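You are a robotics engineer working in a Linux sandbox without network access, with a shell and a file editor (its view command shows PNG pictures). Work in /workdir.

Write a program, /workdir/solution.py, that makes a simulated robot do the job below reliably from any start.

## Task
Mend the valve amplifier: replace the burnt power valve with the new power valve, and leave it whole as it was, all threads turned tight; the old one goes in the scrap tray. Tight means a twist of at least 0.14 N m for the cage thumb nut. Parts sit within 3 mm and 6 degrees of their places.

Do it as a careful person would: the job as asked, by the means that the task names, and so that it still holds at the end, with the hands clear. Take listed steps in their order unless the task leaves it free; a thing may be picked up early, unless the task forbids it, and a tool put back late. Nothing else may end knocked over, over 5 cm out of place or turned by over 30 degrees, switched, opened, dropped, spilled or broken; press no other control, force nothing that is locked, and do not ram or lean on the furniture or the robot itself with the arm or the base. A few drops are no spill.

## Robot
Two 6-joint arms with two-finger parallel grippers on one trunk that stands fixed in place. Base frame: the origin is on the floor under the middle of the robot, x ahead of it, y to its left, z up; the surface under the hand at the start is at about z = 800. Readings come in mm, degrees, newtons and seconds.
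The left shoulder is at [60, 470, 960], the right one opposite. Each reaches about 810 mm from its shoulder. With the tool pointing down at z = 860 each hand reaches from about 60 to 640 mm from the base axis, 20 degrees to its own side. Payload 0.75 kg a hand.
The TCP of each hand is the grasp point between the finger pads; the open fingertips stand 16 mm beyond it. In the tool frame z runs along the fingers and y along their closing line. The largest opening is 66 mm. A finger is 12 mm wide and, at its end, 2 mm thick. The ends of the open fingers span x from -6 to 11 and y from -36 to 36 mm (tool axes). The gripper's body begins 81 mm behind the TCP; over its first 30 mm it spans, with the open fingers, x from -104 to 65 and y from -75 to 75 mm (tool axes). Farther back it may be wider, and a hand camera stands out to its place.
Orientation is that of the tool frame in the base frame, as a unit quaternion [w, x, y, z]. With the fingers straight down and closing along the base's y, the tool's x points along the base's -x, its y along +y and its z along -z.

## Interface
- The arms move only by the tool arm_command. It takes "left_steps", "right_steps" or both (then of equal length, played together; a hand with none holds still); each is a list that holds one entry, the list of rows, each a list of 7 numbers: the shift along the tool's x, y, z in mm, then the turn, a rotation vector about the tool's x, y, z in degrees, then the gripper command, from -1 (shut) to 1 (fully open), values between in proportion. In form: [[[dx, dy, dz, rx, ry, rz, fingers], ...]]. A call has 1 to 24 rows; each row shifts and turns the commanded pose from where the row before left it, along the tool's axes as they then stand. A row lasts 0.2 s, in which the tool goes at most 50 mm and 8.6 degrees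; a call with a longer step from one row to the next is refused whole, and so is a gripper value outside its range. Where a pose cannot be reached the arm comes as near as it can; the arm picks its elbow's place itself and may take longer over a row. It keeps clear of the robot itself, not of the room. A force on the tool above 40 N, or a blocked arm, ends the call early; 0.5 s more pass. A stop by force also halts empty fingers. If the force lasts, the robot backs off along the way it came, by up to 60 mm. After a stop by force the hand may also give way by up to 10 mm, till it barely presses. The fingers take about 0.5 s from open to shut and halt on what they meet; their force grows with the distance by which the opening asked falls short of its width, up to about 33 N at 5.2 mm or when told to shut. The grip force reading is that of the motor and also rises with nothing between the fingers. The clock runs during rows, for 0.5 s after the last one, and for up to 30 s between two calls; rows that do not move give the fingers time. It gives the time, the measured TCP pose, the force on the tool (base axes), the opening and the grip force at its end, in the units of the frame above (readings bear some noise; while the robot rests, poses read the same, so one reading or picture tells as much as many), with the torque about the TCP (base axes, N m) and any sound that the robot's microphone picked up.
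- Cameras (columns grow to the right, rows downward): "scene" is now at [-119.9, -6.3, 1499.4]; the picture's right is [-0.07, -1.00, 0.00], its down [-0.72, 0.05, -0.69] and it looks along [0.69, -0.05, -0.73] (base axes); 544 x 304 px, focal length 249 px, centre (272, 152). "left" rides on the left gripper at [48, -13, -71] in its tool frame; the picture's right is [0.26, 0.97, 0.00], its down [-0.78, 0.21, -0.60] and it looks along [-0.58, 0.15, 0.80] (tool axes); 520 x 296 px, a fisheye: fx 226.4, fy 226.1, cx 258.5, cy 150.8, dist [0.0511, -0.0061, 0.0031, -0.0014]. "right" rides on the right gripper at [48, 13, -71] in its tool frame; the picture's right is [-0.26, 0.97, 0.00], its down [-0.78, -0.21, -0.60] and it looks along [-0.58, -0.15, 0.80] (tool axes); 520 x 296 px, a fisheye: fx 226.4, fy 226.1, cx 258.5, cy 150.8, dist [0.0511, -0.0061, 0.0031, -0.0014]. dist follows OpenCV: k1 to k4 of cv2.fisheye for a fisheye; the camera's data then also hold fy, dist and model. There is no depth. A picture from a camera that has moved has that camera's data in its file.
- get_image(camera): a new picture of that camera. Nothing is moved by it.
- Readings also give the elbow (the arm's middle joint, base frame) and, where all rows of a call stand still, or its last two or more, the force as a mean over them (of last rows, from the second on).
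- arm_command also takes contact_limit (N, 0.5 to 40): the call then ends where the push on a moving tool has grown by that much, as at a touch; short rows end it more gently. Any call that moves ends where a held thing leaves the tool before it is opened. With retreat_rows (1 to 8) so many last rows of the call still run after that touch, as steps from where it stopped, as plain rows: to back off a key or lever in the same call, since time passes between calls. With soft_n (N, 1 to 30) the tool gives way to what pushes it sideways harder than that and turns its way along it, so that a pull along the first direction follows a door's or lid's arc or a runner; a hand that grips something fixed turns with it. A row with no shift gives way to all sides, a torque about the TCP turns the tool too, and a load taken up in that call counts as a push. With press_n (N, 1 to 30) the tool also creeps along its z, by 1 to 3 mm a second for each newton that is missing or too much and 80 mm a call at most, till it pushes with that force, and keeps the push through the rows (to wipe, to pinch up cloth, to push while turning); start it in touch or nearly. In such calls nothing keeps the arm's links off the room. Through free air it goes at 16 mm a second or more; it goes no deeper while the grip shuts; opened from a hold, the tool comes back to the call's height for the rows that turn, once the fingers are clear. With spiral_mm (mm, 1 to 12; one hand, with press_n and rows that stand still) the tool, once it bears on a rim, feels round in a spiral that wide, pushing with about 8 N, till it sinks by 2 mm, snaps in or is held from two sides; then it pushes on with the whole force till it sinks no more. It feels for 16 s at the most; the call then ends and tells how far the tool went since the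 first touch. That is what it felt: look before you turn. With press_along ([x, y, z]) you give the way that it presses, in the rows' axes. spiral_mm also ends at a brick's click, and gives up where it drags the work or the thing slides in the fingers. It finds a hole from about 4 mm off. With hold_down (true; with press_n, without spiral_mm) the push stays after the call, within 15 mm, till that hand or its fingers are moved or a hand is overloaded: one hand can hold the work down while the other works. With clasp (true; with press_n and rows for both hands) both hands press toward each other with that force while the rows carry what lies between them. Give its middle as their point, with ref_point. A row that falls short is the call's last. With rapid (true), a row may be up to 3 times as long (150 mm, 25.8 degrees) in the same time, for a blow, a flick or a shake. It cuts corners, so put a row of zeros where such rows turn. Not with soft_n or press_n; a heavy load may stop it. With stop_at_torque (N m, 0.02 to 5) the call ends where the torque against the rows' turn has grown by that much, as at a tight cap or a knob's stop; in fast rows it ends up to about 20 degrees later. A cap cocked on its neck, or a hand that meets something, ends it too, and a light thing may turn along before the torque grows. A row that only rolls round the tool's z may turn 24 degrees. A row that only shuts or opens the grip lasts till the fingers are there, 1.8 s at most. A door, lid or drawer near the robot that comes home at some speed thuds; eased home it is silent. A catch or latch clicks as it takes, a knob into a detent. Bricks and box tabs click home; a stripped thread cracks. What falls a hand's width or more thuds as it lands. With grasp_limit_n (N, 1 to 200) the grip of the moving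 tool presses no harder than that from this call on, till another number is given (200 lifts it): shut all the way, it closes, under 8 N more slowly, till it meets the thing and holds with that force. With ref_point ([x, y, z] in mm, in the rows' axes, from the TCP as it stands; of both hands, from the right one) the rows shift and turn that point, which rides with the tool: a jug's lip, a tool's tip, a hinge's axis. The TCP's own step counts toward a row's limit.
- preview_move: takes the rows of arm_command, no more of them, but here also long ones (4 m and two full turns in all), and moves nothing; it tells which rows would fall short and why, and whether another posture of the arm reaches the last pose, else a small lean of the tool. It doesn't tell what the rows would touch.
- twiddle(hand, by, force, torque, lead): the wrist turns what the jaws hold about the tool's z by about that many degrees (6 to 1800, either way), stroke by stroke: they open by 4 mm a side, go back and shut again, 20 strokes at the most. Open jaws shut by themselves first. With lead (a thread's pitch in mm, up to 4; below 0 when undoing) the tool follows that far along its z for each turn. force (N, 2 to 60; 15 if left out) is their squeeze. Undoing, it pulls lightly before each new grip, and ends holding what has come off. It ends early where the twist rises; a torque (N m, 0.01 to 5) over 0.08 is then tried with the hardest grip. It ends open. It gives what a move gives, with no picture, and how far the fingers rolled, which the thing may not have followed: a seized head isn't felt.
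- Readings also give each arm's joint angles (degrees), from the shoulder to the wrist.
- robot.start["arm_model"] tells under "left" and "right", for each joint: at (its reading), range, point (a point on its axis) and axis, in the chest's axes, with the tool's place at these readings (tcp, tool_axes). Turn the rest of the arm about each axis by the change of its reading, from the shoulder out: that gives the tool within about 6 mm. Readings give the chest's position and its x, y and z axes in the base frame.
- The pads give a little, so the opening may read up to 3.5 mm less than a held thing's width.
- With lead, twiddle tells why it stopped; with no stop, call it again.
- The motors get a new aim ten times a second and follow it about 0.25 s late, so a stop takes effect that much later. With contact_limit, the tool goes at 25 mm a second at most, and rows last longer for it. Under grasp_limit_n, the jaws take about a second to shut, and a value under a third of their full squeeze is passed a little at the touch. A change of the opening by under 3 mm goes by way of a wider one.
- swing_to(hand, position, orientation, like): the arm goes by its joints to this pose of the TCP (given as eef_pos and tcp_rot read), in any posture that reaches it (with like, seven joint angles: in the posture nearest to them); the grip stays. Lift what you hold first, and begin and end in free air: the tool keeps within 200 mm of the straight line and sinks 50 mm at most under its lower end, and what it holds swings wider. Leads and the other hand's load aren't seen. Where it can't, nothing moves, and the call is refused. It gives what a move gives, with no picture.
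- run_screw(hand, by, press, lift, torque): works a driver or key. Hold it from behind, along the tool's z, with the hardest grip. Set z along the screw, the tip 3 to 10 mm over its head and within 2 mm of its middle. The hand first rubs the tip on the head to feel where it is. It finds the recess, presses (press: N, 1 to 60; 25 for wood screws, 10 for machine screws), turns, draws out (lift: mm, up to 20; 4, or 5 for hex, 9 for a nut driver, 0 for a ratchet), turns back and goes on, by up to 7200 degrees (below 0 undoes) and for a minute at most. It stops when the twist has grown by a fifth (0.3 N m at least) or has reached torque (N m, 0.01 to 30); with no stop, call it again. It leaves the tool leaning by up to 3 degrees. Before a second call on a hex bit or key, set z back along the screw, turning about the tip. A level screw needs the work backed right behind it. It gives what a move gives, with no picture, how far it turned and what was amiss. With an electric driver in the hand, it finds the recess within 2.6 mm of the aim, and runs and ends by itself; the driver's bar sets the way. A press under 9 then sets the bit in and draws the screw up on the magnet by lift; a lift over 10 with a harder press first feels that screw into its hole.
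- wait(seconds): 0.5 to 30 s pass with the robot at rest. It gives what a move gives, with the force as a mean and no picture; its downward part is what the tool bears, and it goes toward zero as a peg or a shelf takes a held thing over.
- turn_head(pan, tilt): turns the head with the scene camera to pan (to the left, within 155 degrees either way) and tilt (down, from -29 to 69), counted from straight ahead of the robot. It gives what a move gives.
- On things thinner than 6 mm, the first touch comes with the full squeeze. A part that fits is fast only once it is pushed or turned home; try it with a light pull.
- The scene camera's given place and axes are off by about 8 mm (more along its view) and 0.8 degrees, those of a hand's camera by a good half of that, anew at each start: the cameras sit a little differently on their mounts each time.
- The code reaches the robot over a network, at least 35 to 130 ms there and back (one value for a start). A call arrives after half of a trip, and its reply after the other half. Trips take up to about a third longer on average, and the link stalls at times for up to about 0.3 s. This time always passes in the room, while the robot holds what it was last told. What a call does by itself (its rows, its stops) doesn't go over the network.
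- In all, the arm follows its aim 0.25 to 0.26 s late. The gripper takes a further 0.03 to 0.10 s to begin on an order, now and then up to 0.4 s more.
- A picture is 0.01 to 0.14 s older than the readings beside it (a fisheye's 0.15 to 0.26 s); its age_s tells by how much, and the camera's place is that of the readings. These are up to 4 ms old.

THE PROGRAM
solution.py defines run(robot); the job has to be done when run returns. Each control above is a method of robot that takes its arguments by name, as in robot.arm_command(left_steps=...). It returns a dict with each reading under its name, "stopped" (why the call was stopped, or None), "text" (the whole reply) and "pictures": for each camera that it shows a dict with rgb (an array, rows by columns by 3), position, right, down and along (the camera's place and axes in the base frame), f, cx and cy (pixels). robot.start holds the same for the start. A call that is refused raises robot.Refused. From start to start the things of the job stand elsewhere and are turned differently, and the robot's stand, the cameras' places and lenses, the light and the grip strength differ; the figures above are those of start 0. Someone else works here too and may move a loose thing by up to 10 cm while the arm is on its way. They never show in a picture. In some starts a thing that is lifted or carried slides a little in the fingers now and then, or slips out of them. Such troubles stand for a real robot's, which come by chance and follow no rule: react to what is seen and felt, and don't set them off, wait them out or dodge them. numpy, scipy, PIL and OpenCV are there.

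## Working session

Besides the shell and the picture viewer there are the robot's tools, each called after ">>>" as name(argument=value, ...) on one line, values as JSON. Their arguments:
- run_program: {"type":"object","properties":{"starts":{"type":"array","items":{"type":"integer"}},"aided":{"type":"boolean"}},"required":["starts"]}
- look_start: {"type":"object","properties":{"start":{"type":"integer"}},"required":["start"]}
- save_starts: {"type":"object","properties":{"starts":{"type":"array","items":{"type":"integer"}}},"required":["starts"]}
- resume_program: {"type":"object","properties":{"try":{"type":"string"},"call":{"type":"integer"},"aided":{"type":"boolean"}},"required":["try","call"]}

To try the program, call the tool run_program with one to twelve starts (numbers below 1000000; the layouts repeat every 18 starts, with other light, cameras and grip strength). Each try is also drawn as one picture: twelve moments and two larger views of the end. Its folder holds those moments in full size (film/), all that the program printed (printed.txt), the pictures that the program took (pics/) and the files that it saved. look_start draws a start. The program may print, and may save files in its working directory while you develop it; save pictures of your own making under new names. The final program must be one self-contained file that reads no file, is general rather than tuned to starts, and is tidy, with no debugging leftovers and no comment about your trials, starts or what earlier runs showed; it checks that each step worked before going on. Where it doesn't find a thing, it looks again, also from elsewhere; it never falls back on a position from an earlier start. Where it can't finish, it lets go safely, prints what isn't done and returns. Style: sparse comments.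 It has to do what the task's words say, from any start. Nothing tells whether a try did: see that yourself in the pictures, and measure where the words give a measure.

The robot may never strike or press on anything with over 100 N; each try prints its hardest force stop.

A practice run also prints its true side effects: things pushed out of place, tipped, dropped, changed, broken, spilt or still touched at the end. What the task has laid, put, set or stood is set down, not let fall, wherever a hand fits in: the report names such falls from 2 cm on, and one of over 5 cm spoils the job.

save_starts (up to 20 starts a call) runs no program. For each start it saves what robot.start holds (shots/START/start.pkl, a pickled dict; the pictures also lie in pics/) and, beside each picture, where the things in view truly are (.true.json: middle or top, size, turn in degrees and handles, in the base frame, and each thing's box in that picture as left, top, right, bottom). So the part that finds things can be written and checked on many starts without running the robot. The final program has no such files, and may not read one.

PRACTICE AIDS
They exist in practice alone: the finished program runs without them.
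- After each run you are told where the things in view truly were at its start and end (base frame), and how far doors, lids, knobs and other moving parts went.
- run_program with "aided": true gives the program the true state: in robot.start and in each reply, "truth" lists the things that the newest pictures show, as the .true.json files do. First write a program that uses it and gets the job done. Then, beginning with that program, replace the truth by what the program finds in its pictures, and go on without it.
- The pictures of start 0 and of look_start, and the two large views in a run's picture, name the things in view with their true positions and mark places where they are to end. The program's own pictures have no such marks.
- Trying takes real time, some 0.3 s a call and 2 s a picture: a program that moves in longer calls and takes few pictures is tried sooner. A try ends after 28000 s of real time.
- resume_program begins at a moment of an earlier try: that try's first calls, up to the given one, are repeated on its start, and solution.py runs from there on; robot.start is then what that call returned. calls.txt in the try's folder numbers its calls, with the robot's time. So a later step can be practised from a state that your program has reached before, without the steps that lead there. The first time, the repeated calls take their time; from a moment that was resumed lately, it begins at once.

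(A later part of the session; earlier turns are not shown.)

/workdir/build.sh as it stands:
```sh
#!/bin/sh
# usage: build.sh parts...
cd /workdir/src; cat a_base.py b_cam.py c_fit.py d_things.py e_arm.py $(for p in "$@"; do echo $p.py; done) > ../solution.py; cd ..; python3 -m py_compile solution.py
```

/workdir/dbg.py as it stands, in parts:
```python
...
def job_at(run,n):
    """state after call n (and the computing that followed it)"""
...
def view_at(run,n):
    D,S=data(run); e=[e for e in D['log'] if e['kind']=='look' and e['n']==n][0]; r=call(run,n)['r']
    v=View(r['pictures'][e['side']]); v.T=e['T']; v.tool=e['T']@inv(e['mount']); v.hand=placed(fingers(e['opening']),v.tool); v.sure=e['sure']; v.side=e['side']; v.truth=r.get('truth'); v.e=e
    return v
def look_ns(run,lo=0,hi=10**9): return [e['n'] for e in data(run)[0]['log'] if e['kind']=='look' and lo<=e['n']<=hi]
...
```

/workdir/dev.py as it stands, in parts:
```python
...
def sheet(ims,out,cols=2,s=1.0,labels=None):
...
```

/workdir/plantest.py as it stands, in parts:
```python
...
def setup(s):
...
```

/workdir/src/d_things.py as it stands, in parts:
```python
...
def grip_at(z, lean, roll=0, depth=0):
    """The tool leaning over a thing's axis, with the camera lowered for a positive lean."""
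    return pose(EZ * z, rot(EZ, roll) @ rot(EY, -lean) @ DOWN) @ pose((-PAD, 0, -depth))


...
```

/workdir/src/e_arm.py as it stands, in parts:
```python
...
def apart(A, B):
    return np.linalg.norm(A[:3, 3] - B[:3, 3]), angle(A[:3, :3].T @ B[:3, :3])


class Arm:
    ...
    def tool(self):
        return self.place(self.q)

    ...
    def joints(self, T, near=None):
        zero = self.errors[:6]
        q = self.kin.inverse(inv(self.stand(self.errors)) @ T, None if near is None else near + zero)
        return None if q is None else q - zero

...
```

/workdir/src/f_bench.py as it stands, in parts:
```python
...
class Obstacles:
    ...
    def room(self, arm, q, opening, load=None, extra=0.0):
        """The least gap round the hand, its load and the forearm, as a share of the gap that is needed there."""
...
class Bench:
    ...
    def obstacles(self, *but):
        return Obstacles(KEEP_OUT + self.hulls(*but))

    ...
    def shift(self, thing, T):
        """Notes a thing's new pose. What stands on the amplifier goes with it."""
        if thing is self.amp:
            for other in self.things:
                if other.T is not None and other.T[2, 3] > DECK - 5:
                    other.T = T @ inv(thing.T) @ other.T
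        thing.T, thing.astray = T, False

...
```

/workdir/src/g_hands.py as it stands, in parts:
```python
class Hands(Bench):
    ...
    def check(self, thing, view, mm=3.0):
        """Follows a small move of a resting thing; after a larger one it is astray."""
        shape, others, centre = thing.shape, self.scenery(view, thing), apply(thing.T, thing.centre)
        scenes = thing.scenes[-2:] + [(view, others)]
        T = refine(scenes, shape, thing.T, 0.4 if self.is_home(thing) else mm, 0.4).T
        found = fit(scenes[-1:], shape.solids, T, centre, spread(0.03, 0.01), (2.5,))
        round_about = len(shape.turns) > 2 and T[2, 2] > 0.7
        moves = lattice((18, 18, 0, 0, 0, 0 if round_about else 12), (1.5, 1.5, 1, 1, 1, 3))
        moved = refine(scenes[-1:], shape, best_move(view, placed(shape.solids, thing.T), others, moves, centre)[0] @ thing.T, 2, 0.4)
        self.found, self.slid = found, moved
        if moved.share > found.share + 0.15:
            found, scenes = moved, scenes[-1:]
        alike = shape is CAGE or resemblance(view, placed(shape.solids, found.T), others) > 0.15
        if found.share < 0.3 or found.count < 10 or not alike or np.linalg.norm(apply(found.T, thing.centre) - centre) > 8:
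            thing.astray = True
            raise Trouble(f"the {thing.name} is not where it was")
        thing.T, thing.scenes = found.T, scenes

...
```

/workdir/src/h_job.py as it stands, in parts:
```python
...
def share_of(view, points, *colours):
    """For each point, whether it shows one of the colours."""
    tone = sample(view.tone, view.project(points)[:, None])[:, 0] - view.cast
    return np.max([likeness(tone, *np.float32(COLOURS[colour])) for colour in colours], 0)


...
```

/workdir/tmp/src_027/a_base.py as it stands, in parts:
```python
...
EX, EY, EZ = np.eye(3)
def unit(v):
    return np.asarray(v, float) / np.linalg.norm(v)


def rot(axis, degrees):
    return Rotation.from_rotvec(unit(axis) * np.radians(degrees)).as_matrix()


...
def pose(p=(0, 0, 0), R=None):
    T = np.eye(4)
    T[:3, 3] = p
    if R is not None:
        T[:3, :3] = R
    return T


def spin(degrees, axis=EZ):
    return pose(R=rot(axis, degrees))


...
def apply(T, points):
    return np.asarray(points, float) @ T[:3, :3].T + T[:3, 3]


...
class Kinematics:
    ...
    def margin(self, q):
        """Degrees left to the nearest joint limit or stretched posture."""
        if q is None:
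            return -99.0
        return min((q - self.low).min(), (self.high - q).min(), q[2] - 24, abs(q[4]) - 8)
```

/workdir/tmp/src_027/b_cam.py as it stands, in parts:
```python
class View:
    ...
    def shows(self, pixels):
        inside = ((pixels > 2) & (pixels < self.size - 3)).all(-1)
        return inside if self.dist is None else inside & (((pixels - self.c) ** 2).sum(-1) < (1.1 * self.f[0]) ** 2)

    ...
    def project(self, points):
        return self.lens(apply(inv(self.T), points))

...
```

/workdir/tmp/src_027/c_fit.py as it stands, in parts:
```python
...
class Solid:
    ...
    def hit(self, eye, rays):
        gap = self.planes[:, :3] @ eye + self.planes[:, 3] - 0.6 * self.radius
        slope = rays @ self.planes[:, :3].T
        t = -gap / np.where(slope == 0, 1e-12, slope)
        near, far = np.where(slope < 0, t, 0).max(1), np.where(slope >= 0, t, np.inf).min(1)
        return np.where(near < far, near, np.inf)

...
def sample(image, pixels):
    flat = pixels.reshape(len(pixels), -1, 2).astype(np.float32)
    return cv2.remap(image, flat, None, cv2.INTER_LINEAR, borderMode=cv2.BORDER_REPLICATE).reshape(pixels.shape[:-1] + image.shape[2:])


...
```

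View /workdir/tmp/a.png

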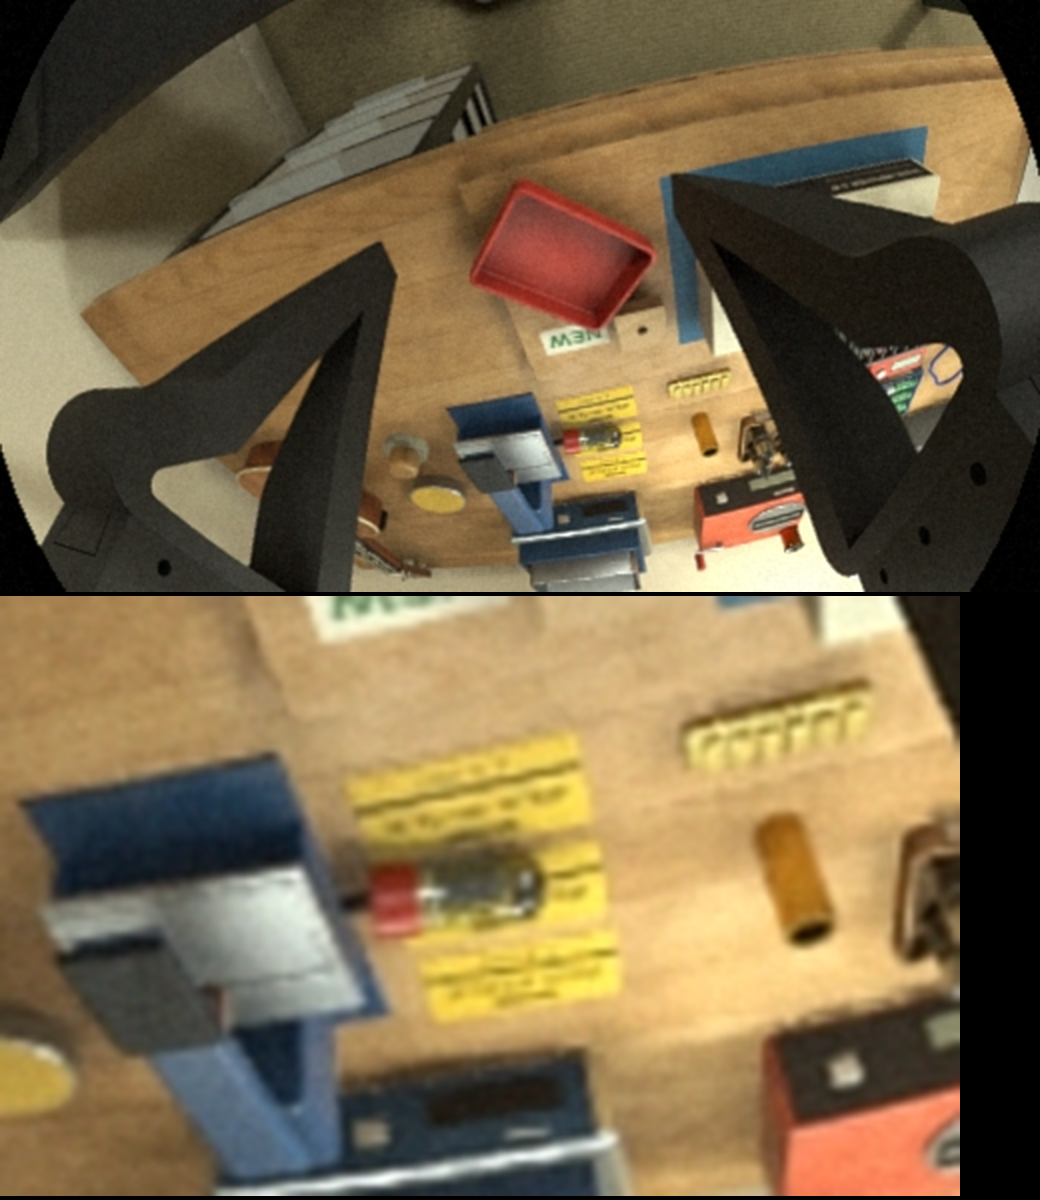

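```bash
cd /workdir && cat > t_check.py <<'E'
from dbg import *
import re,sys
from multiprocessing import Pool
def one(run):
    out=[]; scenes={}
    for line in open(f'runs/{run}/notes.txt'):
        m=re.match(r'\s*\[(\d+)\] check\(([a-z ]+)',line)
        if not m: continue
        n=int(m[1]); name=m[2].strip()
        n=max(look_ns(run,0,n))
        after=job_at(run,n); v=view_at(run,n)
        ks=[k for k,t in enumerate(after.things) if t.name==name and t.T is not None]
        k=min(ks,key=lambda k:np.linalg.norm(after.things[k].T[:3,3]-v.tool[:3,3]))
        res=[]
        for d in ((0,0),(12,5),(-40,30),(0,70)):
            j=job_at(run,n-1); t=j.things[k]
            if t.T is None: t.T=after.things[k].T; t.arm=None
            j.shift(j.amp,after.amp.T)
            t.T=pose((*d,0))@t.T; t.scenes=[]
            try:
                j.check(t,v); res.append('ok %.1f s%.2f n%d'%(apart(t.T,after.things[k].T)[0],j.found.share,j.found.count))
            except Trouble: res.append('AST s%.2f'%j.found.share)
        flag='' if res[0].startswith('ok') and float(res[0].split()[1])<1.5 and all(r.startswith('AST') for r in res[1:]) else ' <<<<'
        if flag: out.append(f'{run} {n} {name} '+' | '.join(res)+flag)
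        else: out.append(None)
    return '\n'.join(o for o in out if o)+f'\n{run}: {len(out)} checks'
if __name__=='__main__': print('\n'.join(Pool(2).map(one,[f'027_start{s}' for s in (0,1,2,3,6,7)],1)))
E
time python3 t_check.py
```

```text
027_start0 270 cage ok 0.0 s0.54 n252 | AST s0.13 | AST s0.18 | ok 70.0 s0.31 n69 <<<<
027_start0: 22 checks
027_start1 292 burnt valve ok 1.9 s0.47 n42 | AST s0.18 | AST s0.05 | AST s0.00 <<<<
027_start1 296 burnt valve ok 1.7 s0.57 n70 | AST s0.22 | AST s0.05 | AST s0.06 <<<<
027_start1: 26 checks
027_start2 264 cage ok 0.1 s0.48 n183 | AST s0.14 | AST s0.11 | ok 70.7 s0.34 n60 <<<<
027_start2 268 cage ok 0.0 s0.50 n219 | AST s0.15 | AST s0.10 | ok 71.4 s0.32 n71 <<<<
027_start2 321 burnt valve AST s0.11 | AST s0.09 | AST s0.00 | AST s0.00 <<<<
027_start2 394 cage ok 0.1 s0.48 n169 | AST s0.16 | AST s0.16 | ok 70.2 s0.32 n51 <<<<
027_start2: 22 checks
027_start3 295 scrap tray ok 0.0 s0.92 n81 | AST s0.38 | AST s0.02 | ok 72.9 s0.32 n18 <<<<
027_start3 319 scrap tray ok 0.0 s0.60 n65 | AST s0.22 | AST s0.00 | ok 70.0 s0.33 n21 <<<<
027_start3 329 burnt valve AST s0.49 | AST s0.12 | AST s0.05 | AST s0.00 <<<<
027_start3: 22 checks
027_start6 271 cage ok 0.0 s0.56 n250 | AST s0.16 | AST s0.19 | ok 70.1 s0.34 n77 <<<<
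027_start6: 22 checks
027_start7 265 cage ok 0.0 s0.57 n248 | AST s0.06 | AST s0.14 | ok 69.8 s0.32 n69 <<<<
027_start7 298 burnt valve ok 1.7 s0.45 n36 | AST s0.16 | AST s0.04 | AST s0.00 <<<<
027_start7 303 burnt valve ok 2.2 s0.41 n60 | AST s0.13 | AST s0.07 | AST s0.00 <<<<
027_start7: 22 checks
real	3m39.487s
user	6m58.697s
sys	0m8.068s
```

```bash
cd /workdir && grep -h ' check(' runs/027_start*/notes.txt | sed -E 's/.*check\(([a-z ]+).*fit ([0-9]+) ([0-9.]+).*/\1 \3/' | sort | awk '{k=$1" "$2; if($1=="cage"){k=$1}; a[k]=a[k]" "$NF} END{for(k in a) print k":"a[k]}'
cat > t_tray.py <<'E'
from dbg import *
for s in (0,1,2,3,6,7):
    run=f'027_start{s}'; o=[]
    for n in look_ns(run):
        j=job_at(run,n)
        if j.tray.T is None: continue
        v=view_at(run,n); c=apply(j.tray.T,j.tray.centre)
        if not v.shows(v.project(c[None]))[0] or np.linalg.norm(v.T[:3,3]-c)>330 or np.linalg.norm(v.project(c[None])[0]-v.c)>130: continue
        points = apply(j.tray.T, list(itertools.product(range(-48, 49, 4), range(-32, 33, 4), [14])))
        rays = v.rays(v.project(points))
        seen = v.shows(v.project(points)) & np.isinf([x.hit(v.T[:3, 3], rays) for x in v.hand]).all(0)
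        f=(seen & (share_of(v, points, "red", "maroon") < 0.5)).sum()
        inside=j.old is not None and j.old.T is not None and j.old.T[2,3]<840
        held=any(t.arm for t in j.things)
        o.append(f'{n}:{"IN" if inside else "held" if held else "e"} {f}/{seen.sum()} d{np.linalg.norm(v.T[:3,3]-c):.0f} el{np.degrees(np.arcsin(unit(v.T[:3,3]-c)[2])):.0f}')
    print(s,' | '.join(o))
E
python3 t_tray.py
```

```text
new valve: 0.63 0.65 0.67 0.68 0.7 0.7 0.4 0.48 0.57 0.62 0.63 0.67 0.67 0.68 0.69 0.7 0.71 0.73 0.73 0.75 0.76 0.76
thumb nut: 0.68 0.85 0.85 0.88 0.88 0.9 0.9 0.9 0.9 0.9 0.9 0.9 0.9 0.91 0.91 0.92 0.92 0.92 0.93 0.95 0.95 0.95 0.95 0.98 0.74 0.8 0.8 0.84 0.84 0.87 0.87 0.87 0.87 0.87 0.88 0.89 0.9 0.9 0.9 0.9 0.9 0.9 0.91 0.91 0.91 0.93 0.93 0.97
scrap tray: 0.58 0.62 0.63 0.66 0.7 0.72 0.73 0.75 0.78 0.85 0.87 0.92
cage: 0.44 0.49 0.5 0.53 0.55 0.57 0.57 0.58 0.61 0.66 0.67 0.68 0.42 0.44 0.46 0.47 0.48 0.48 0.48 0.49 0.5 0.52 0.56 0.57 0.63 0.64 0.65 0.66 0.66 0.67 0.71 0.71 0.72 0.72 0.77 0.78
burnt valve: 0.5 0.51 0.59 0.61 0.65 0.71 0.42 0.46 0.48 0.49 0.49 0.5 0.52 0.53 0.54 0.56 0.59 0.79
0 61:e 0/425 d202 el63 | 63:e 0/425 d261 el62 | 65:e 0/218 d253 el36 | 303:e 0/425 d220 el48 | 330:held 148/326 d106 el78 | 333:held 119/314 d97 el77 | 340:IN 104/370 d131 el72
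1 59:e 0/425 d216 el49 | 61:e 0/425 d258 el51 | 288:e 0/425 d211 el48 | 305:held 121/308 d102 el85 | 310:held 107/276 d92 el85 | 317:IN 85/345 d127 el82
2 61:e 0/425 d207 el48 | 63:e 0/425 d279 el56 | 65:e 0/151 d200 el40 | 67:e 0/320 d131 el76 | 264:e 0/425 d320 el46 | 268:e 74/425 d303 el41 | 292:e 0/425 d219 el62 | 308:held 138/333 d107 el83 | 314:held 125/324 d98 el81 | 321:IN 104/384 d135 el75 | 383:IN 208/425 d311 el42 | 394:IN 72/425 d322 el47
3 64:e 4/425 d215 el49 | 66:e 0/425 d266 el50 | 68:e 0/371 d166 el56 | 72:e 0/338 d207 el51 | 78:e 0/215 d240 el36 | 295:e 0/425 d224 el47 | 319:held 133/320 d121 el74 | 322:held 122/321 d112 el73 | 329:IN 107/390 d154 el65
6 61:e 0/425 d211 el50 | 63:e 0/425 d264 el49 | 65:e 0/423 d160 el80 | 67:e 0/328 d173 el68 | 266:e 0/373 d301 el52 | 293:e 0/425 d221 el63 | 312:held 140/329 d115 el80 | 316:held 126/319 d104 el79 | 324:IN 101/371 d139 el73 | 419:IN 46/356 d306 el52
7 64:e 0/425 d209 el50 | 66:e 0/425 d280 el47 | 257:e 0/362 d303 el51 | 293:e 0/425 d221 el49 | 312:held 137/328 d115 el81 | 321:held 125/321 d106 el80 | 328:IN 100/360 d136 el73 | 404:IN 58/392 d304 el52
```

```bash
cd /workdir && sed -i 's/if found.share < 0.3 or found.count < 10/if found.share < 0.36 or found.count < 10/' src/g_hands.py && ./build.sh f_bench g_hands h_job x_log && ls resume.json 2>/dev/null
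```

```text
(no output)
```

>>> run_program(starts=[184,224,281])

```text
start 184: the program ran to its end; ended at 1509 s after 661 calls; force stops 0; side effects: none; picture: runs/031_start184/film.png
truly, at the start (base frame, mm): valve cage middle [355.0, 80.0, 900.0], turned -90.0 degrees; power valve middle [355.0, 107.0, 895.0], turned -90.0 degrees; power valve middle [330.0, 229.0, 824.0], turned 81.0 degrees; cage thumb nut middle [355.0, 168.0, 864.0], turned -90.0 degrees; cage thumb nut middle [355.0, -8.0, 864.0], turned -90.0 degrees; burnt power valve middle [355.0, 53.0, 895.0], turned -90.0 degrees; scrap tray top [381.0, -160.0, 813.0], turned 7.0 degrees; valve amplifier middle [375.0, 80.0, 854.0], turned -90.0 degrees; scrap tray middle [381.0, -160.0, 821.0], turned 7.0 degrees; amplifier service board middle [360.0, 80.0, 812.0], turned -90.0 degrees; cell tester middle [550.0, 230.0, 814.0], turned -90.0 degrees; jack plug middle [518.0, 350.0, 807.0], turned -90.0 degrees; pickup bobbin middle [525.0, 90.0, 807.0], turned -87.0 degrees; guitar bridge middle [530.0, -25.0, 806.0], turned -90.0 degrees; jack plug middle [518.0, 390.0, 807.0], turned -90.0 degrees; plastic card middle [540.0, -140.0, 801.0], turned -89.0 degrees
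truly, at the end (base frame, mm): valve cage middle [353.0, 80.0, 900.0], turned -92.0 degrees; power valve middle [354.0, 106.0, 895.0], turned -91.0 degrees; power valve middle [352.0, 52.0, 895.0], turned 100.0 degrees; cage thumb nut middle [355.0, 167.0, 864.0], turned -75.0 degrees; cage thumb nut middle [351.0, -9.0, 864.0], turned -85.0 degrees; burnt power valve middle [384.0, -163.0, 827.0], turned 96.0 degrees; scrap tray top [381.0, -160.0, 813.0], turned 6.0 degrees; amplifier leaflet middle [356.0, 602.0, 933.0], turned -89.0 degrees; scrap tray middle [381.0, -160.0, 821.0], turned 6.0 degrees; pick punch lever middle [553.0, -250.0, 880.0], turned to -0.0 degrees (shut 0.0, open 10.0); valve amplifier middle [373.0, 79.0, 854.0], turned -91.0 degrees; jack plug middle [518.0, 390.0, 807.0], turned -90.0 degrees; jack plug middle [518.0, 350.0, 807.0], turned -90.0 degrees
truly, parts that move: pick punch lever turns from 0 (shut) to 10 (open) degrees: -0 at the start, -0 to -0 on the way, -0 at the end; cell tester test button slides from 0 (shut) to 3 (open) mm: -0 at the start, -0 to -0 on the way, -0 at the end

start 224: the program ran to its end; ended at 1556 s after 682 calls; force stops 0; side effects: none; picture: runs/031_start224/film.png
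truly, at the start (base frame, mm): valve cage middle [355.0, 80.0, 900.0], turned -90.0 degrees; power valve middle [355.0, 107.0, 895.0], turned -90.0 degrees; power valve middle [492.0, -74.0, 819.0], turned 72.0 degrees; cage thumb nut middle [355.0, 168.0, 864.0], turned -90.0 degrees; cage thumb nut middle [355.0, -8.0, 864.0], turned -90.0 degrees; burnt power valve middle [355.0, 53.0, 895.0], turned -90.0 degrees; scrap tray top [320.0, -120.0, 813.0], turned -90.0 degrees; scrap tray middle [320.0, -120.0, 821.0], turned -90.0 degrees; valve amplifier middle [375.0, 80.0, 854.0], turned -90.0 degrees; amplifier service board middle [360.0, 80.0, 812.0], turned -90.0 degrees; pick punch lever middle [553.0, -250.0, 880.0], turned to -0.0 degrees (shut 0.0, open 10.0); plastic card middle [540.0, -140.0, 801.0], turned -89.0 degrees; guitar bridge middle [530.0, -25.0, 806.0], turned -90.0 degrees; brass slide middle [600.0, -25.0, 825.0], turned -90.0 degrees; plastic card middle [605.0, -140.0, 801.0], turned -91.0 degrees; pickup bobbin middle [525.0, 90.0, 807.0], turned -87.0 degrees
truly, at the end (base frame, mm): valve cage middle [353.0, 80.0, 900.0], turned -91.0 degrees; power valve middle [352.0, 106.0, 895.0], turned -90.0 degrees; power valve middle [352.0, 52.0, 895.0], turned 152.0 degrees; cage thumb nut middle [353.0, 167.0, 864.0], turned -27.0 degrees; cage thumb nut middle [351.0, -9.0, 864.0], turned -121.0 degrees; burnt power valve middle [321.0, -119.0, 828.0], turned -180.0 degrees; scrap tray top [320.0, -120.0, 813.0], turned -90.0 degrees; amplifier leaflet middle [348.0, 609.0, 933.0], turned -88.0 degrees; scrap tray middle [320.0, -120.0, 821.0], turned -90.0 degrees; pick punch lever middle [553.0, -250.0, 880.0], turned to -0.0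 degrees (shut 0.0, open 10.0); valve amplifier middle [372.0, 79.0, 854.0], turned -90.0 degrees; jack plug middle [518.0, 390.0, 807.0], turned -90.0 degrees; jack plug middle [518.0, 350.0, 807.0], turned -90.0 degrees
truly, parts that move: pick punch lever turns from 0 (shut) to 10 (open) degrees: -0 at the start, -0 to -0 on the way, -0 at the end; cell tester test button slides from 0 (shut) to 3 (open) mm: -0 at the start, -0 to -0 on the way, -0 at the end; ultrasonic cleaner start button slides from 0 (shut) to 3 (open) mm: -0 at the start, -0 to -0 on the way, -0 at the end

start 281: the program ran to its end; ended at 1463 s after 626 calls; force stops 0; side effects: none; picture: runs/031_start281/film.png
truly, at the start (base frame, mm): valve cage middle [355.0, 80.0, 900.0], turned -90.0 degrees; power valve middle [355.0, 107.0, 895.0], turned -90.0 degrees; power valve middle [267.0, 84.0, 823.0], turned -97.0 degrees; cage thumb nut middle [355.0, 168.0, 864.0], turned -90.0 degrees; cage thumb nut middle [355.0, -8.0, 864.0], turned -90.0 degrees; burnt power valve middle [355.0, 53.0, 895.0], turned -90.0 degrees; scrap tray top [320.0, -120.0, 813.0], turned -90.0 degrees; scrap tray middle [320.0, -120.0, 821.0], turned -90.0 degrees; valve amplifier middle [375.0, 80.0, 854.0], turned -90.0 degrees; amplifier service board middle [360.0, 80.0, 812.0], turned -90.0 degrees; guitar bridge middle [530.0, -25.0, 806.0], turned -90.0 degrees; pick punch lever middle [553.0, -250.0, 880.0], turned to -0.0 degrees (shut 0.0, open 10.0); plastic card middle [540.0, -140.0, 801.0], turned -89.0 degrees; brass slide middle [600.0, -25.0, 825.0], turned -90.0 degrees; pickup bobbin middle [525.0, 90.0, 807.0], turned -87.0 degrees; cell tester middle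 [550.0, 230.0, 814.0], turned -90.0 degrees
truly, at the end (base frame, mm): valve cage middle [353.0, 80.0, 900.0], turned -91.0 degrees; power valve middle [353.0, 106.0, 895.0], turned -90.0 degrees; power valve middle [353.0, 52.0, 895.0], turned -168.0 degrees; cage thumb nut middle [353.0, 167.0, 864.0], turned -21.0 degrees; cage thumb nut middle [352.0, -9.0, 864.0], turned -19.0 degrees; burnt power valve middle [326.0, -118.0, 827.0], turned -177.0 degrees; scrap tray top [320.0, -120.0, 813.0], turned -90.0 degrees; amplifier leaflet middle [363.0, 613.0, 933.0], turned -88.0 degrees; scrap tray middle [320.0, -120.0, 821.0], turned -90.0 degrees; pick punch lever middle [553.0, -250.0, 880.0], turned to -0.0 degrees (shut 0.0, open 10.0); valve amplifier middle [373.0, 79.0, 854.0], turned -90.0 degrees; jack plug middle [518.0, 390.0, 807.0], turned -90.0 degrees; jack plug middle [518.0, 350.0, 807.0], turned -90.0 degrees
truly, parts that move: pick punch lever turns from 0 (shut) to 10 (open) degrees: -0 at the start, -0 to -0 on the way, -0 at the end; cell tester test button slides from 0 (shut) to 3 (open) mm: -0 at the start, -0 to -0 on the way, -0 at the end
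```

```bash
cd /workdir; for s in 184 224 281; do echo "== $s"; cat runs/031_start$s/printed.txt; grep -E '!!|SOUND|STOPPED|REFUSED|tighten|tray_is|goes_in|calls|plan' runs/031_start$s/notes.txt | sed 's/  */ /g' | cut -c1-150 | grep -v 'plan(cage' ; done
```

```text
== 184
 [302] tray_is_filled() -> False 0
 [302] plan(burnt valve scrap tray 1.00) -> (right T[-2.48 0. 56.38]/[ 0. 130. 0.] T[ -1.53 -26.31 855.5 ]/[ 0. 0. 21.2]) T=T[ -1.53 -26.31 855.5 ]/[ 
 [314] SOUND pop
 [334] tray_is_filled() -> True 115
 [334] plan(new valve amplifier 1.00) -> (left T[-5.34 0. 54.29]/[ 0. 100. 0.] T[-64.97 154.92 824. ]/[ 7.4 90.5 -7.4]) T=T[-64.97 154.92 824. ]/[ 7.4
 [376] SOUND snap
 [376] goes_in(new valve 11) -> True held=T[-4.78 -0.17 53.98]/[ 0.5 100.2 0.2]
 [419] goes_in(cage 9.20) -> True held=T[-0.12 -2.75 82.77]/[-110.6 -110.6 -29.1]
 [422] plan(thumb nut amplifier 1.00) -> (right T[ 0. 0. 21.6]/[ 0. 180. 0.] T[ 31.82 -88.28 852.7 ]/[ -0. 0. 103.7]) T=T[ 31.82 -88.28 852.7 ]/[-0. 0
 [528] tighten(right) -> False
 [553] tighten(right) -> True
 [556] plan(thumb nut amplifier 1.00) -> (left T[ 0. 0. 21.6]/[ 0. 180. 0.] T[ 37.31 85.02 852.7 ]/[ 0. 0. -91.5]) T=T[ 37.31 85.02 852.7 ]/[ 0. 0. -9
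 [637] tighten(left) -> False
 [654] tighten(left) -> True
calls 661 cpu 64.203566462 clock 1508.5
== 224
 [289] tray_is_filled() -> False 0
 [289] plan(burnt valve scrap tray 1.00) -> (right T[-3.55 0. 55.86]/[ 0. 120. 0.] T[ -0.16 -27.17 855.5 ]/[ 0. 0. 22.8]) T=T[ -0.16 -27.17 855.5 ]/[0
 [298] SOUND pop
 [317] tray_is_filled() -> True 127
 [317] plan(new valve amplifier 1.00) -> (right T[-11. 0. 53.3]/[ 0. 90. 0.] T[ 98.72 -152.32 825.62]/[21.1 98.4 16. ]) T=T[ 98.72 -152.32 825.62]/[ 1
 [352] SOUND snap
 [353] goes_in(new valve 11) -> True held=T[-11.37 -0.03 53.49]/[ 0.2 90. -0.1]
 [392] goes_in(cage 9.20) -> True held=T[-0.07 -2.88 82.61]/[-110.6 -110.3 -29.5]
 [395] plan(thumb nut amplifier 1.00) -> (right T[ 0. 0. 21.6]/[ 0. 180. 0.] T[ 36.38 -87.68 852.71]/[ -0. 0. 105.3]) T=T[ 36.38 -87.68 852.71]/[-0. 0
 [507] tighten(right) -> False
 [546] tighten(right) -> True
 [550] plan(thumb nut amplifier 1.00) -> (left T[ 0. 0. 21.6]/[ 0. 180. 0.] T[ 33.75 86.37 852.7 ]/[ 0. 0. -90.5]) T=T[ 33.75 86.37 852.7 ]/[ 0. 0. -9
 [637] tighten(left) -> False
 [676] tighten(left) -> True
calls 682 cpu 64.551210112 clock 1555.9
== 281
 [300] tray_is_filled() -> False 0
 [300] plan(burnt valve scrap tray 1.00) -> (right T[-3.55 0. 55.86]/[ 0. 120. 0.] T[ -1.27 -27.43 855.5 ]/[-0. 0. 22.1]) T=T[ -1.27 -27.43 855.5 ]/[ 
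 [313] SOUND pop
 [331] tray_is_filled() -> True 141
 [331] plan(new valve amplifier 1.00) -> (right T[-4.51 0. 55.15]/[ 0. 110. 0.] T[-49.88 0.95 824.31]/[-126.5 4.2 123. ]) T=T[-49.88 0.95 824.31]/[-12
 [364] SOUND snap
 [364] goes_in(new valve 11) -> True held=T[-4.71 0.14 55.51]/[ 0.2 107.9 -0. ]
 [404] goes_in(cage 9.20) -> True held=T[-0.02 -2.36 82.47]/[-110.4 -110.6 -29.5]
 [407] plan(thumb nut amplifier 1.00) -> (right T[ 0. 0. 21.6]/[ 0. 180. 0.] T[ 34.1 -89.59 852.7 ]/[-0. 0. 89.6]) T=T[ 34.1 -89.59 852.7 ]/[-0. 0. 89
 [505] tighten(right) -> False
 [521] tighten(right) -> True
 [524] plan(thumb nut amplifier 1.00) -> (left T[ 0. 0. 21.6]/[ 0. 180. 0.] T[ 35.36 85.48 852.7 ]/[ 0. 0. -120.7]) T=T[ 35.36 85.48 852.7 ]/[ 0. 0. -
 [620] tighten(left) -> True
calls 626 cpu 72.561304332 clock 1462.6
```

View /workdir/runs/031_start224/film.png

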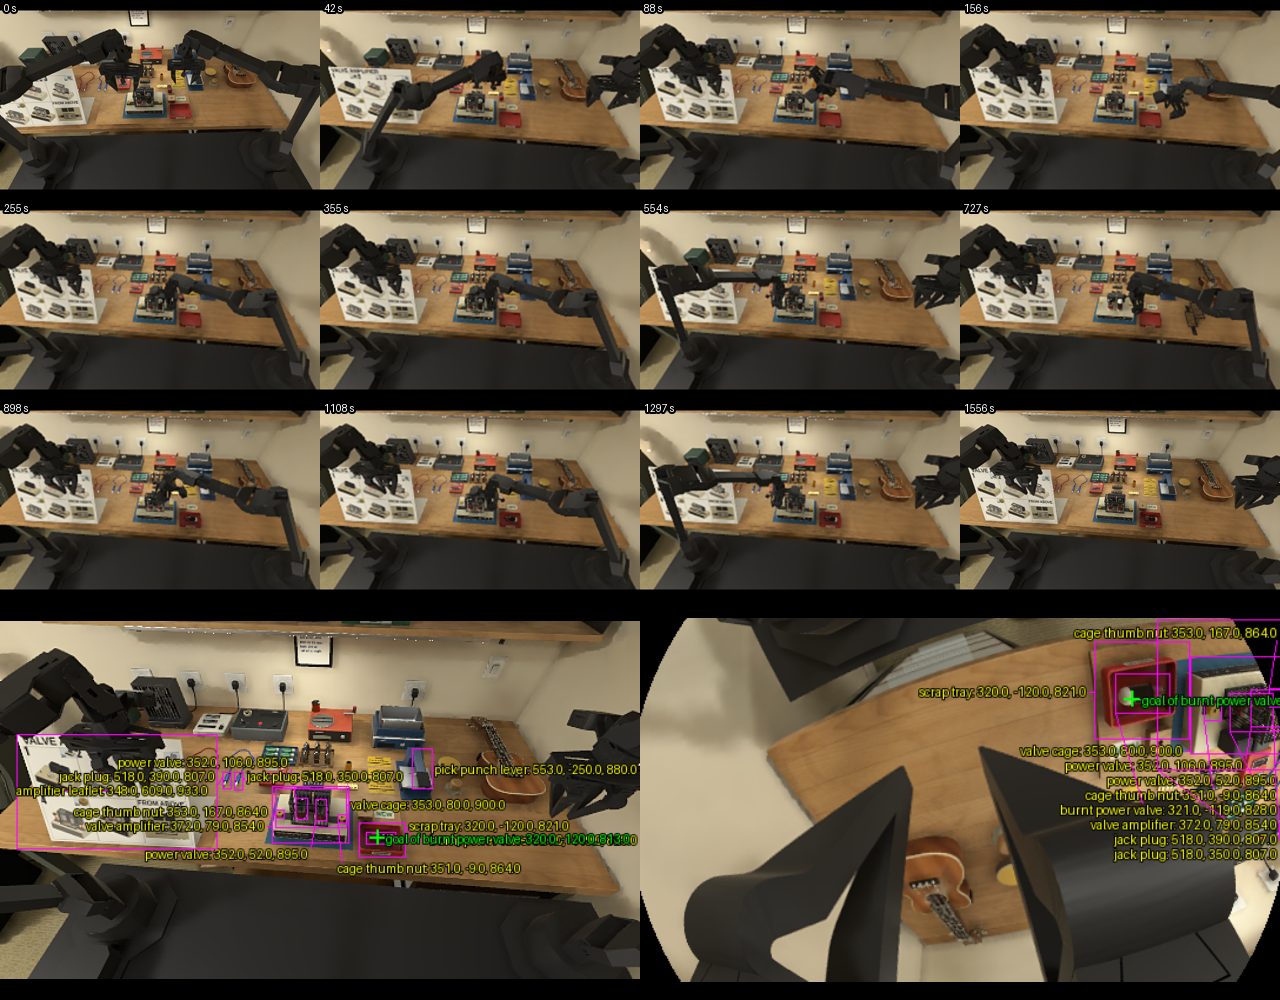

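```bash
cd /workdir && cat > t_slides.py <<'E'
import re,sys,glob,json,numpy as np
for run in sys.argv[1:]:
    o=[]; prev=None
    for line in open(f'runs/{run}/notes.txt'):
        m=re.match(r'\s*\[(\d+)\] (close|check_held)\(([a-z ]+?)( left| right)?\).*held=T\[([^\]]*)\]/\[([^\]]*)\].* o ([0-9.]+)',line)
        if not m: continue
        p=np.array(m[5].split(),float); r=np.array(m[6].split(),float)
        if m[2]=='close': 
            prev=(p,r); o.append([m[3].split()[-1][0]+m[3][0],0,0]); continue
        o[-1][1]=max(o[-1][1],np.linalg.norm(p-prev[0])); d=min(np.linalg.norm(r-prev[1]),np.linalg.norm(r+prev[1])); o[-1][2]=max(o[-1][2],d)
    print(run,' '.join(f'{a}:{b:.1f}/{c:.0f}' for a,b,c in o))
E
python3 t_slides.py 027_start{0,1,2,3,6,7} 031_start{184,224,281}; for r in 027_start{0,1,2,3,6,7} 031_start{184,224,281}; do grep -E ' find\(' runs/$r/notes.txt | sed 's/  */ /g' | tr '\n' ' ' | cut -c1-230; echo; done
```

```text
027_start0 nt:0.2/0 nt:1.2/0 cc:0.3/0 vb:0.1/0 vn:0.1/0 cc:0.2/0 nt:0.3/0 nt:0.1/0
027_start1 nt:0.2/0 nt:0.2/0 cc:0.3/0 vb:0.2/0 vn:0.1/0 cc:0.3/1 nt:0.1/0 nt:0.5/0
027_start2 nt:0.1/0 nt:0.5/0 cc:0.4/0 vb:0.1/0 vn:0.1/0 cc:0.5/0 nt:1.0/0 nt:0.1/0
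027_start3 nt:0.1/0 nt:0.5/0 cc:0.1/0 vb:0.3/0 vn:0.3/0 cc:0.5/0 nt:0.3/0 nt:0.2/0
027_start6 nt:0.3/0 nt:0.3/0 cc:0.3/1 vb:0.1/0 vn:0.4/0 cc:0.2/0 nt:0.3/0 nt:0.1/0
027_start7 nt:0.3/0 nt:0.4/0 cc:0.3/0 vb:0.1/0 vn:0.2/0 cc:0.8/1 nt:2.0/0 nt:0.3/0
031_start184 nt:0.1/0 nt:0.6/0 cc:0.7/1 vb:0.7/0 vn:0.6/0 cc:0.2/1 nt:0.1/0 nt:0.4/0
031_start224 nt:1.4/0 nt:0.1/0 cc:0.7/0 vb:0.2/0 vn:0.2/0 cc:0.3/0 nt:0.3/0 nt:0.1/0
031_start281 nt:0.3/0 nt:0.4/0 cc:0.9/1 vb:0.1/0 vn:0.4/2 cc:0.2/0 nt:1.3/0 nt:0.2/0
 [61] find(scrap tray) -> None T=T[ -3.48 -223.22 808.32]/[ -0. 0. 120.3]  [67] find(new valve) -> None T=T[ 134.23 -223.68 800. ]/[-0. 0. -0.] 

 [59] find(scrap tray) -> None T=T[ -34.89 -199.01 808.31]/[ 0. -0. 89.9]  [66] find(new valve) -> None T=T[-51.57 53.37 824.05]/[-101.9 41.7 100.7] 

 [61] find(scrap tray) -> None T=T[ -35.64 -198.94 808.31]/[-0. -0. 90.2]  [67] find(new valve) -> None T=T[ 55.51 -191.37 824.98]/[ 70.9 70.4 -68.9] 

 [64] find(scrap tray) -> None T=T[ -34.71 -198.23 808.31]/[ 0. -0. 89.9]  [80] find(new valve) -> None T=T[ -73.53 -130.43 824.84]/[-77.4 65.5 76.4] 

 [61] find(scrap tray) -> None T=T[ -34.49 -200.9 808.31]/[ 0. -0. 89.7]  [71] find(new valve) -> None T=T[134.66 -97.26 800. ]/[-0. 0. 0.] 

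 [64] find(scrap tray) -> None T=T[ -29.93 -205.7 808.3 ]/[ -0. -0. 101.7]  [70] find(new valve) -> None T=T[130.96 -98.77 800. ]/[-0. -0. -0.] 

 [64] find(scrap tray) -> None T=T[ 26.75 -239.14 808.31]/[0. 0. 6.4]  [82] find(new valve) -> None T=T[-64.97 154.92 824. ]/[ 7.4 90.5 -7.4] 

 [63] find(scrap tray) -> None T=T[ -36.2 -198.93 808.32]/[ 0. -0. 91.2]  [73] find(new valve) -> None T=T[ 98.72 -152.32 825.62]/[ 1.5 100.2 -0.5] 

 [62] find(scrap tray) -> None T=T[ -35.55 -200.52 808.35]/[-0. 0. 89.9]  [78] find(new valve) -> None T=T[-49.88 0.95 824.31]/[-126.5 4.2 123. ] 
```

```bash
cd /workdir && cat > t_12.py <<'E'
from plantest import *
j,c=setup(12); arm=j.arms[1]; T0=j.new.T; obs=j.obstacles(j.new)
print(T0)
res=[]
for skew in range(-70,71,10):
  best=[]
  for z in (42,50,60):
    for depth in (6,11):
      for lean in range(-150,151,5):
        for turn in np.arange(0,360,5):
            g=pose(EZ*z,rot(EX,skew))@grip_at(0,lean,depth=depth)
            T=T0@spin(turn)@g
            if T[2,2]>-0.2: continue
            q=arm.joints(T)
            m=arm.kin.margin(q)
            if m<0.5: continue
            op=min(66,26/np.cos(np.radians(skew))+14*abs(np.tan(np.radians(skew)))+8)
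            best.append((obs.room(arm,q,op),m,z,depth,lean,turn,op,np.degrees(np.arctan2(T[1,2],T[0,2])),np.degrees(np.arccos(-T[2,2])),np.degrees(np.arcsin(T[2,1]))))
  best.sort(reverse=True)
  for b in best[:2]: print(skew,np.round(b,1))
E
python3 t_12.py
```

```text
[[  -0.     -0.99    0.16  212.82]
 [  -0.02    0.16    0.99 -278.01]
 [  -1.      0.     -0.02  815.69]
 [   0.      0.      0.      1.  ]]
-70 [ -2.7   0.8  42.   11.  130.  260.   66.    4.8  62.3 -18.7]
-70 [ -2.8   0.5  42.   11.  130.  265.   66.    5.5  57.4 -18.9]
-60 [  -2.8    0.7   60.    11.  -130.   155.    66.    11.7   62.3   13.1]
-60 [  -2.9    1.6   50.    11.  -125.   145.    66.     8.7   67.    17.6]
-50 [  -4.1    1.    50.    11.  -115.   145.    65.1    9.4   55.8   22.5]
-50 [  -4.1    3.5   50.    11.  -120.   145.    65.1   12.1   60.3   22.5]
-40 [  -3.5    3.6   42.    11.  -115.   150.    53.7   15.4   49.1   23.2]
-40 [  -3.5    0.9   50.    11.  -115.   150.    53.7   15.4   49.1   23.2]
-30 [  -3.3    1.1   50.    11.  -115.   150.    46.1   20.1   46.7   26.2]
-30 [  -3.5    1.8   60.    11.  -120.   145.    46.1   22.1   55.    30.4]
-20 [  -4.2    1.    50.    11.  -110.   140.    40.8   15.1   49.4   37.6]
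-20 [  -4.3    3.2   42.    11.  -110.   140.    40.8   15.1   49.4   37.6]
-10 [ -3.7   0.7  42.   11.  105.  305.   36.9   8.7  53.5 -53.5]
-10 [ -3.9   2.1  50.   11.  110.  305.   36.9  14.9  53.6 -53.5]
0 [ -3.1   1.8  50.   11.  110.  310.   34.   15.7  52.4 -50. ]
0 [ -3.3   1.6  42.   11.  105.  305.   34.    8.5  56.1 -55. ]
10 [ -3.5   0.8  50.   11.  110.  315.   36.9  15.8  51.1 -44.4]
10 [ -3.8   1.7  60.   11.  115.  315.   36.9  21.4  53.4 -44.4]
20 [ -3.5   2.3  60.   11.  120.  325.   40.8  26.8  51.7 -33. ]
20 [ -3.8   3.9  60.   11.  120.  320.   40.8  24.8  55.8 -37.6]
30 [ -2.6   0.7  60.   11.  120.  330.   46.1  24.   50.8 -26.2]
30 [ -3.3   2.1  50.   11.  115.  325.   46.1  18.1  51.1 -30.4]
40 [ -3.    1.5  50.   11.  120.  335.   53.7  20.5  49.  -19.6]
40 [ -3.3   2.   42.   11.  115.  330.   53.7  15.4  49.1 -23.2]
50 [ -3.5   0.5  42.   11.  115.  330.   65.1  10.6  51.1 -19.6]
50 [ -4.1   2.3  42.   11.  115.  325.   65.1   9.4  55.8 -22.5]
60 [ -2.4   1.3  50.   11.  125.  325.   66.    8.7  67.  -17.6]
60 [ -2.6   1.7  50.   11.  130.  325.   66.   10.4  71.7 -17.6]
70 [ -2.4   0.9  50.   11.  145.  345.   66.    8.1  68.9  -6. ]
70 [ -2.5   1.5  50.   11.  150.  350.   66.    9.1  69.1  -4.3]
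```

```bash
cd /workdir && cat > t_punch.py <<'E'
from dbg import *
from PIL import Image
P=np.array([220,-330,850.]); c=[]
for run in ['031_start224','031_start184','027_start0','027_start6','027_start7','027_start3']:
    for n in look_ns(run,55):
        v=view_at(run,n); px=v.project(P[None])[0]; d=np.linalg.norm(v.T[:3,3]-P)
        if v.shows(px[None])[0] and d<420 and 60<px[1]<240 and np.isinf([s.hit(v.T[:3,3],v.rays(px[None])) for s in v.hand]).all(): c.append((d,run,n,v.T[:3,3].round(),px.round()))
for x in sorted(c)[:25]: print(x)
E
python3 t_punch.py; sed -n 1,60p dev.py
```

```text
(np.float64(253.5745123797802), '031_start184', 334, array([  16., -390.,  988.]), array([ 43., 120.]))
(np.float64(278.92228087227846), '031_start184', 68, array([ -29., -268.,  960.]), array([ 41., 181.]))
(np.float64(304.47539504972616), '027_start0', 63, array([  88., -144., 1052.]), array([463., 101.]))
(np.float64(336.3990088096345), '027_start3', 60, array([ -34., -349., 1069.]), array([70., 94.]))
(np.float64(344.88982982558485), '031_start184', 62, array([ -10., -106.,  976.]), array([373., 238.]))
(np.float64(352.96033331036153), '027_start7', 66, array([ -81., -391., 1024.]), array([ 76., 167.]))
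(np.float64(363.74561132282645), '031_start184', 66, array([ -77., -333., 1060.]), array([ 74., 161.]))
(np.float64(374.13480611755654), '027_start3', 295, array([  6., -55., 985.]), array([460., 205.]))
import pickle,numpy as np,cv2
from PIL import Image
np.set_printoptions(precision=2,suppress=True,linewidth=200)
def load(run):
    return pickle.load(open(f'/workdir/runs/{run}/log.pkl','rb'))
def pics(run,tag=None,side=None):
    return [e for e in load(run)['log'] if e['kind']=='pic' and (tag is None or e['tag'].startswith(tag)) and (side is None or e['cam']==side)]
def sheet(ims,out,cols=2,s=1.0,labels=None):
    ims=[cv2.resize(i,None,fx=s,fy=s,interpolation=cv2.INTER_CUBIC) if s!=1 else i.copy() for i in ims]
    h,w=max(i.shape[0] for i in ims),max(i.shape[1] for i in ims)
    W=np.zeros((h*((len(ims)+cols-1)//cols),w*cols,3),np.uint8)
    for k,i in enumerate(ims):
        i=np.ascontiguousarray(i if i.ndim==3 else np.dstack([i]*3))
        cv2.putText(i,str(labels[k] if labels else k),(3,14),0,0.45,(0,255,255),1)
        W[(k//cols)*h:(k//cols)*h+i.shape[0],(k%cols)*w:(k%cols)*w+i.shape[1]]=i
    Image.fromarray(W).save('/workdir/tmp/'+out)
def grid(im,s,box=None,step=20,gamma=1.0):
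    l,t,r,b=box or (0,0,im.shape[1],im.shape[0])
    im=(255*(np.asarray(im,float)/255)**gamma).astype(np.uint8)
    o=cv2.resize(im[t:b,l:r],None,fx=s,fy=s,interpolation=cv2.INTER_CUBIC)
    for x in range(-(-l//step)*step,r,step):
        cv2.putText(o,str(x),(int((x-l+.5)*s)-10,o.shape[0]-4),0,0.35,(0,255,255),1)
        for y in range(-(-t//step)*step,b,step): cv2.circle(o,(int((x-l+.5)*s),int((y-t+.5)*s)),1,(0,255,255),-1)
    for y in range(-(-t//step)*step,b,step): cv2.putText(o,str(y),(2,int((y-t+.5)*s)+4),0,0.35,(0,255,255),1)
    return o
def overlay(g,view,solids,others=[],s=3,span=3,gamma=0.7,box=None):
    im=(255*(view.rgb/255)**gamma).astype(np.uint8)
    o=cv2.resize(im,None,fx=s,fy=s,interpolation=cv2.INTER_CUBIC)
    e=g['visible_edges'](view,solids,others)
    if len(e.points):
        off,q=g['find_edges'](view,e,span)
        for p,a,b in zip(view.project(e.points),off,q):
            c=(0,255,0) if b>0.2 and abs(a)<1 else (255,160,0) if b>0.2 else (255,0,255)
            cv2.circle(o,(int(((p[0]+.5)*s-.5)*8),int(((p[1]+.5)*s-.5)*8)),8,c,-1,cv2.LINE_AA,3)
    if box is not None:
        l,t,r,b=[int(x*s) for x in box]; o=o[max(t,0):b,max(l,0):r]
    return o
def src(*names):
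    return ''.join(open(f'/workdir/src/{n}.py').read() for n in names)
def calls(run): return [e for e in load(run)['log'] if e['kind']=='call']
def images(run,lo=0,hi=10**9,cam=None):
    return [(e['n'],e['kw']['camera'],e['r']['pictures'][e['kw']['camera']]) for e in calls(run) if e['name']=='get_image' and lo<=e['n']<=hi and cam in(None,e['kw']['camera'])]
def shots(run,ns,cols=3,s=1.0,box=None,gamma=0.8,out='a.png'):
    I={n:p['rgb'] for n,c,p in images(run)}
    ns=[n for n in ns if n in I]
    f=lambda i:(255*(i/255.)**gamma).astype(np.uint8)
    sheet([f(I[n] if box is None else I[n][box[1]:box[3],box[0]:box[2]]) for n in ns],out,cols,s,ns)
def looks(g,run):
    L=load(run)['log']; I={e['n']:e['r']['pictures'][e['kw']['camera']] for e in L if e['kind']=='call' and e['name']=='get_image'}
    out={}
    for e in L:
        if e['kind']=='look':
            v=g['View'](I[e['n']]); v.T=e['T']; v.e=e; v.tool=e['T']@g['inv'](e['mount']); v.hand=g['placed'](g['fingers'](e['opening']),v.tool); out[e['n']]=v
    return out
def rect(g,v,O,u,w,size,s=6,step=10,gamma=0.6):
    """picture rectified on the plane O + a*u (right) + b*w (up)"""
    a=(np.arange(int(size[0]*s))+.5)/s-size[0]/2; b=size[1]/2-(np.arange(int(size[1]*s))+.5)/s
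    P=np.array(O,float)+a[None,:,None]*np.array(u,float)+b[:,None,None]*np.array(w,float)
    px=v.project(P); im=g['sample'](v.rgb,px)*v.shows(px)[...,None]; im=np.ascontiguousarray((255*(im/255)**gamma).astype(np.uint8))
    for k in np.arange(-(size[0]//2//step)*step,size[0]/2,step):
```

```bash
cd /workdir && cat > t_punch2.py <<'E'
from dbg import *
def pin(v,P,f=420,w=520,h=340):
    eye=v.T[:3,3]; z=unit(P-eye); x=unit(np.cross(z,EZ)); y=np.cross(z,x)
    u,vv=np.meshgrid((np.arange(w)-w/2)/f,(np.arange(h)-h/2)/f)
    pts=eye+100*(z+u[...,None]*x+vv[...,None]*y); px=v.project(pts)
    im=sample(v.rgb,px)*v.shows(px)[...,None]; im=np.ascontiguousarray((255*(im/255)**0.7).astype(np.uint8))
    def pr(Q):
        d=np.array(Q,float)-eye; return (int(w/2+f*(d@x)/(d@z)),int(h/2+f*(d@y)/(d@z)))
    return im,pr
def wire(im,pr,x,y,z,c):
    C=list(itertools.product(x,y,z))
    for a,b in itertools.combinations(C,2):
        if sum(p!=q for p,q in zip(a,b))==1: cv2.line(im,pr(a),pr(b),c,1,cv2.LINE_AA)
if __name__=='__main__':
  ims=[]
  for run,n in (('031_start184',334),('027_start0',63),('027_start3',60),('031_start184',62)):
    v=view_at(run,n); im,pr=pin(v,np.array([220,-330,840.]),620)
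    wire(im,pr,(135,310),(-365,-295),(800,895),(0,255,0)); ims.append(im)
  sheet(ims,'a.png',2)
E
python3 t_punch2.py
```

```text
(no output)
```

View /workdir/tmp/a.png

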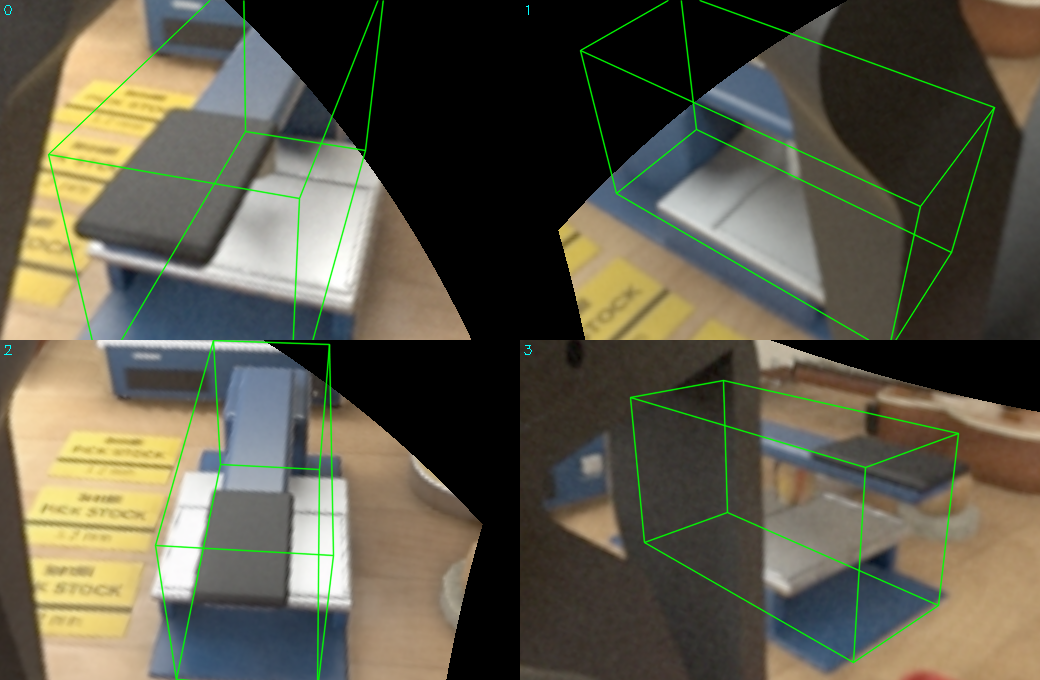

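```bash
cd /workdir && cat > t_punch3.py <<'E'
from t_punch2 import *
ims=[]
for run,n in (('031_start184',334),('027_start0',63),('027_start3',60),('031_start184',62)):
    v=view_at(run,n); im,pr=pin(v,np.array([200,-330,840.]),620)
    wire(im,pr,(135,325),(-378,-282),(800,805),(255,255,0))
    wire(im,pr,(150,240),(-376,-284),(832,840),(255,0,0))
    wire(im,pr,(112,300),(-347,-313),(878,890),(0,255,0)); ims.append(im)
sheet(ims,'a.png',2)
E
python3 t_punch3.py
```

```text
(no output)
```

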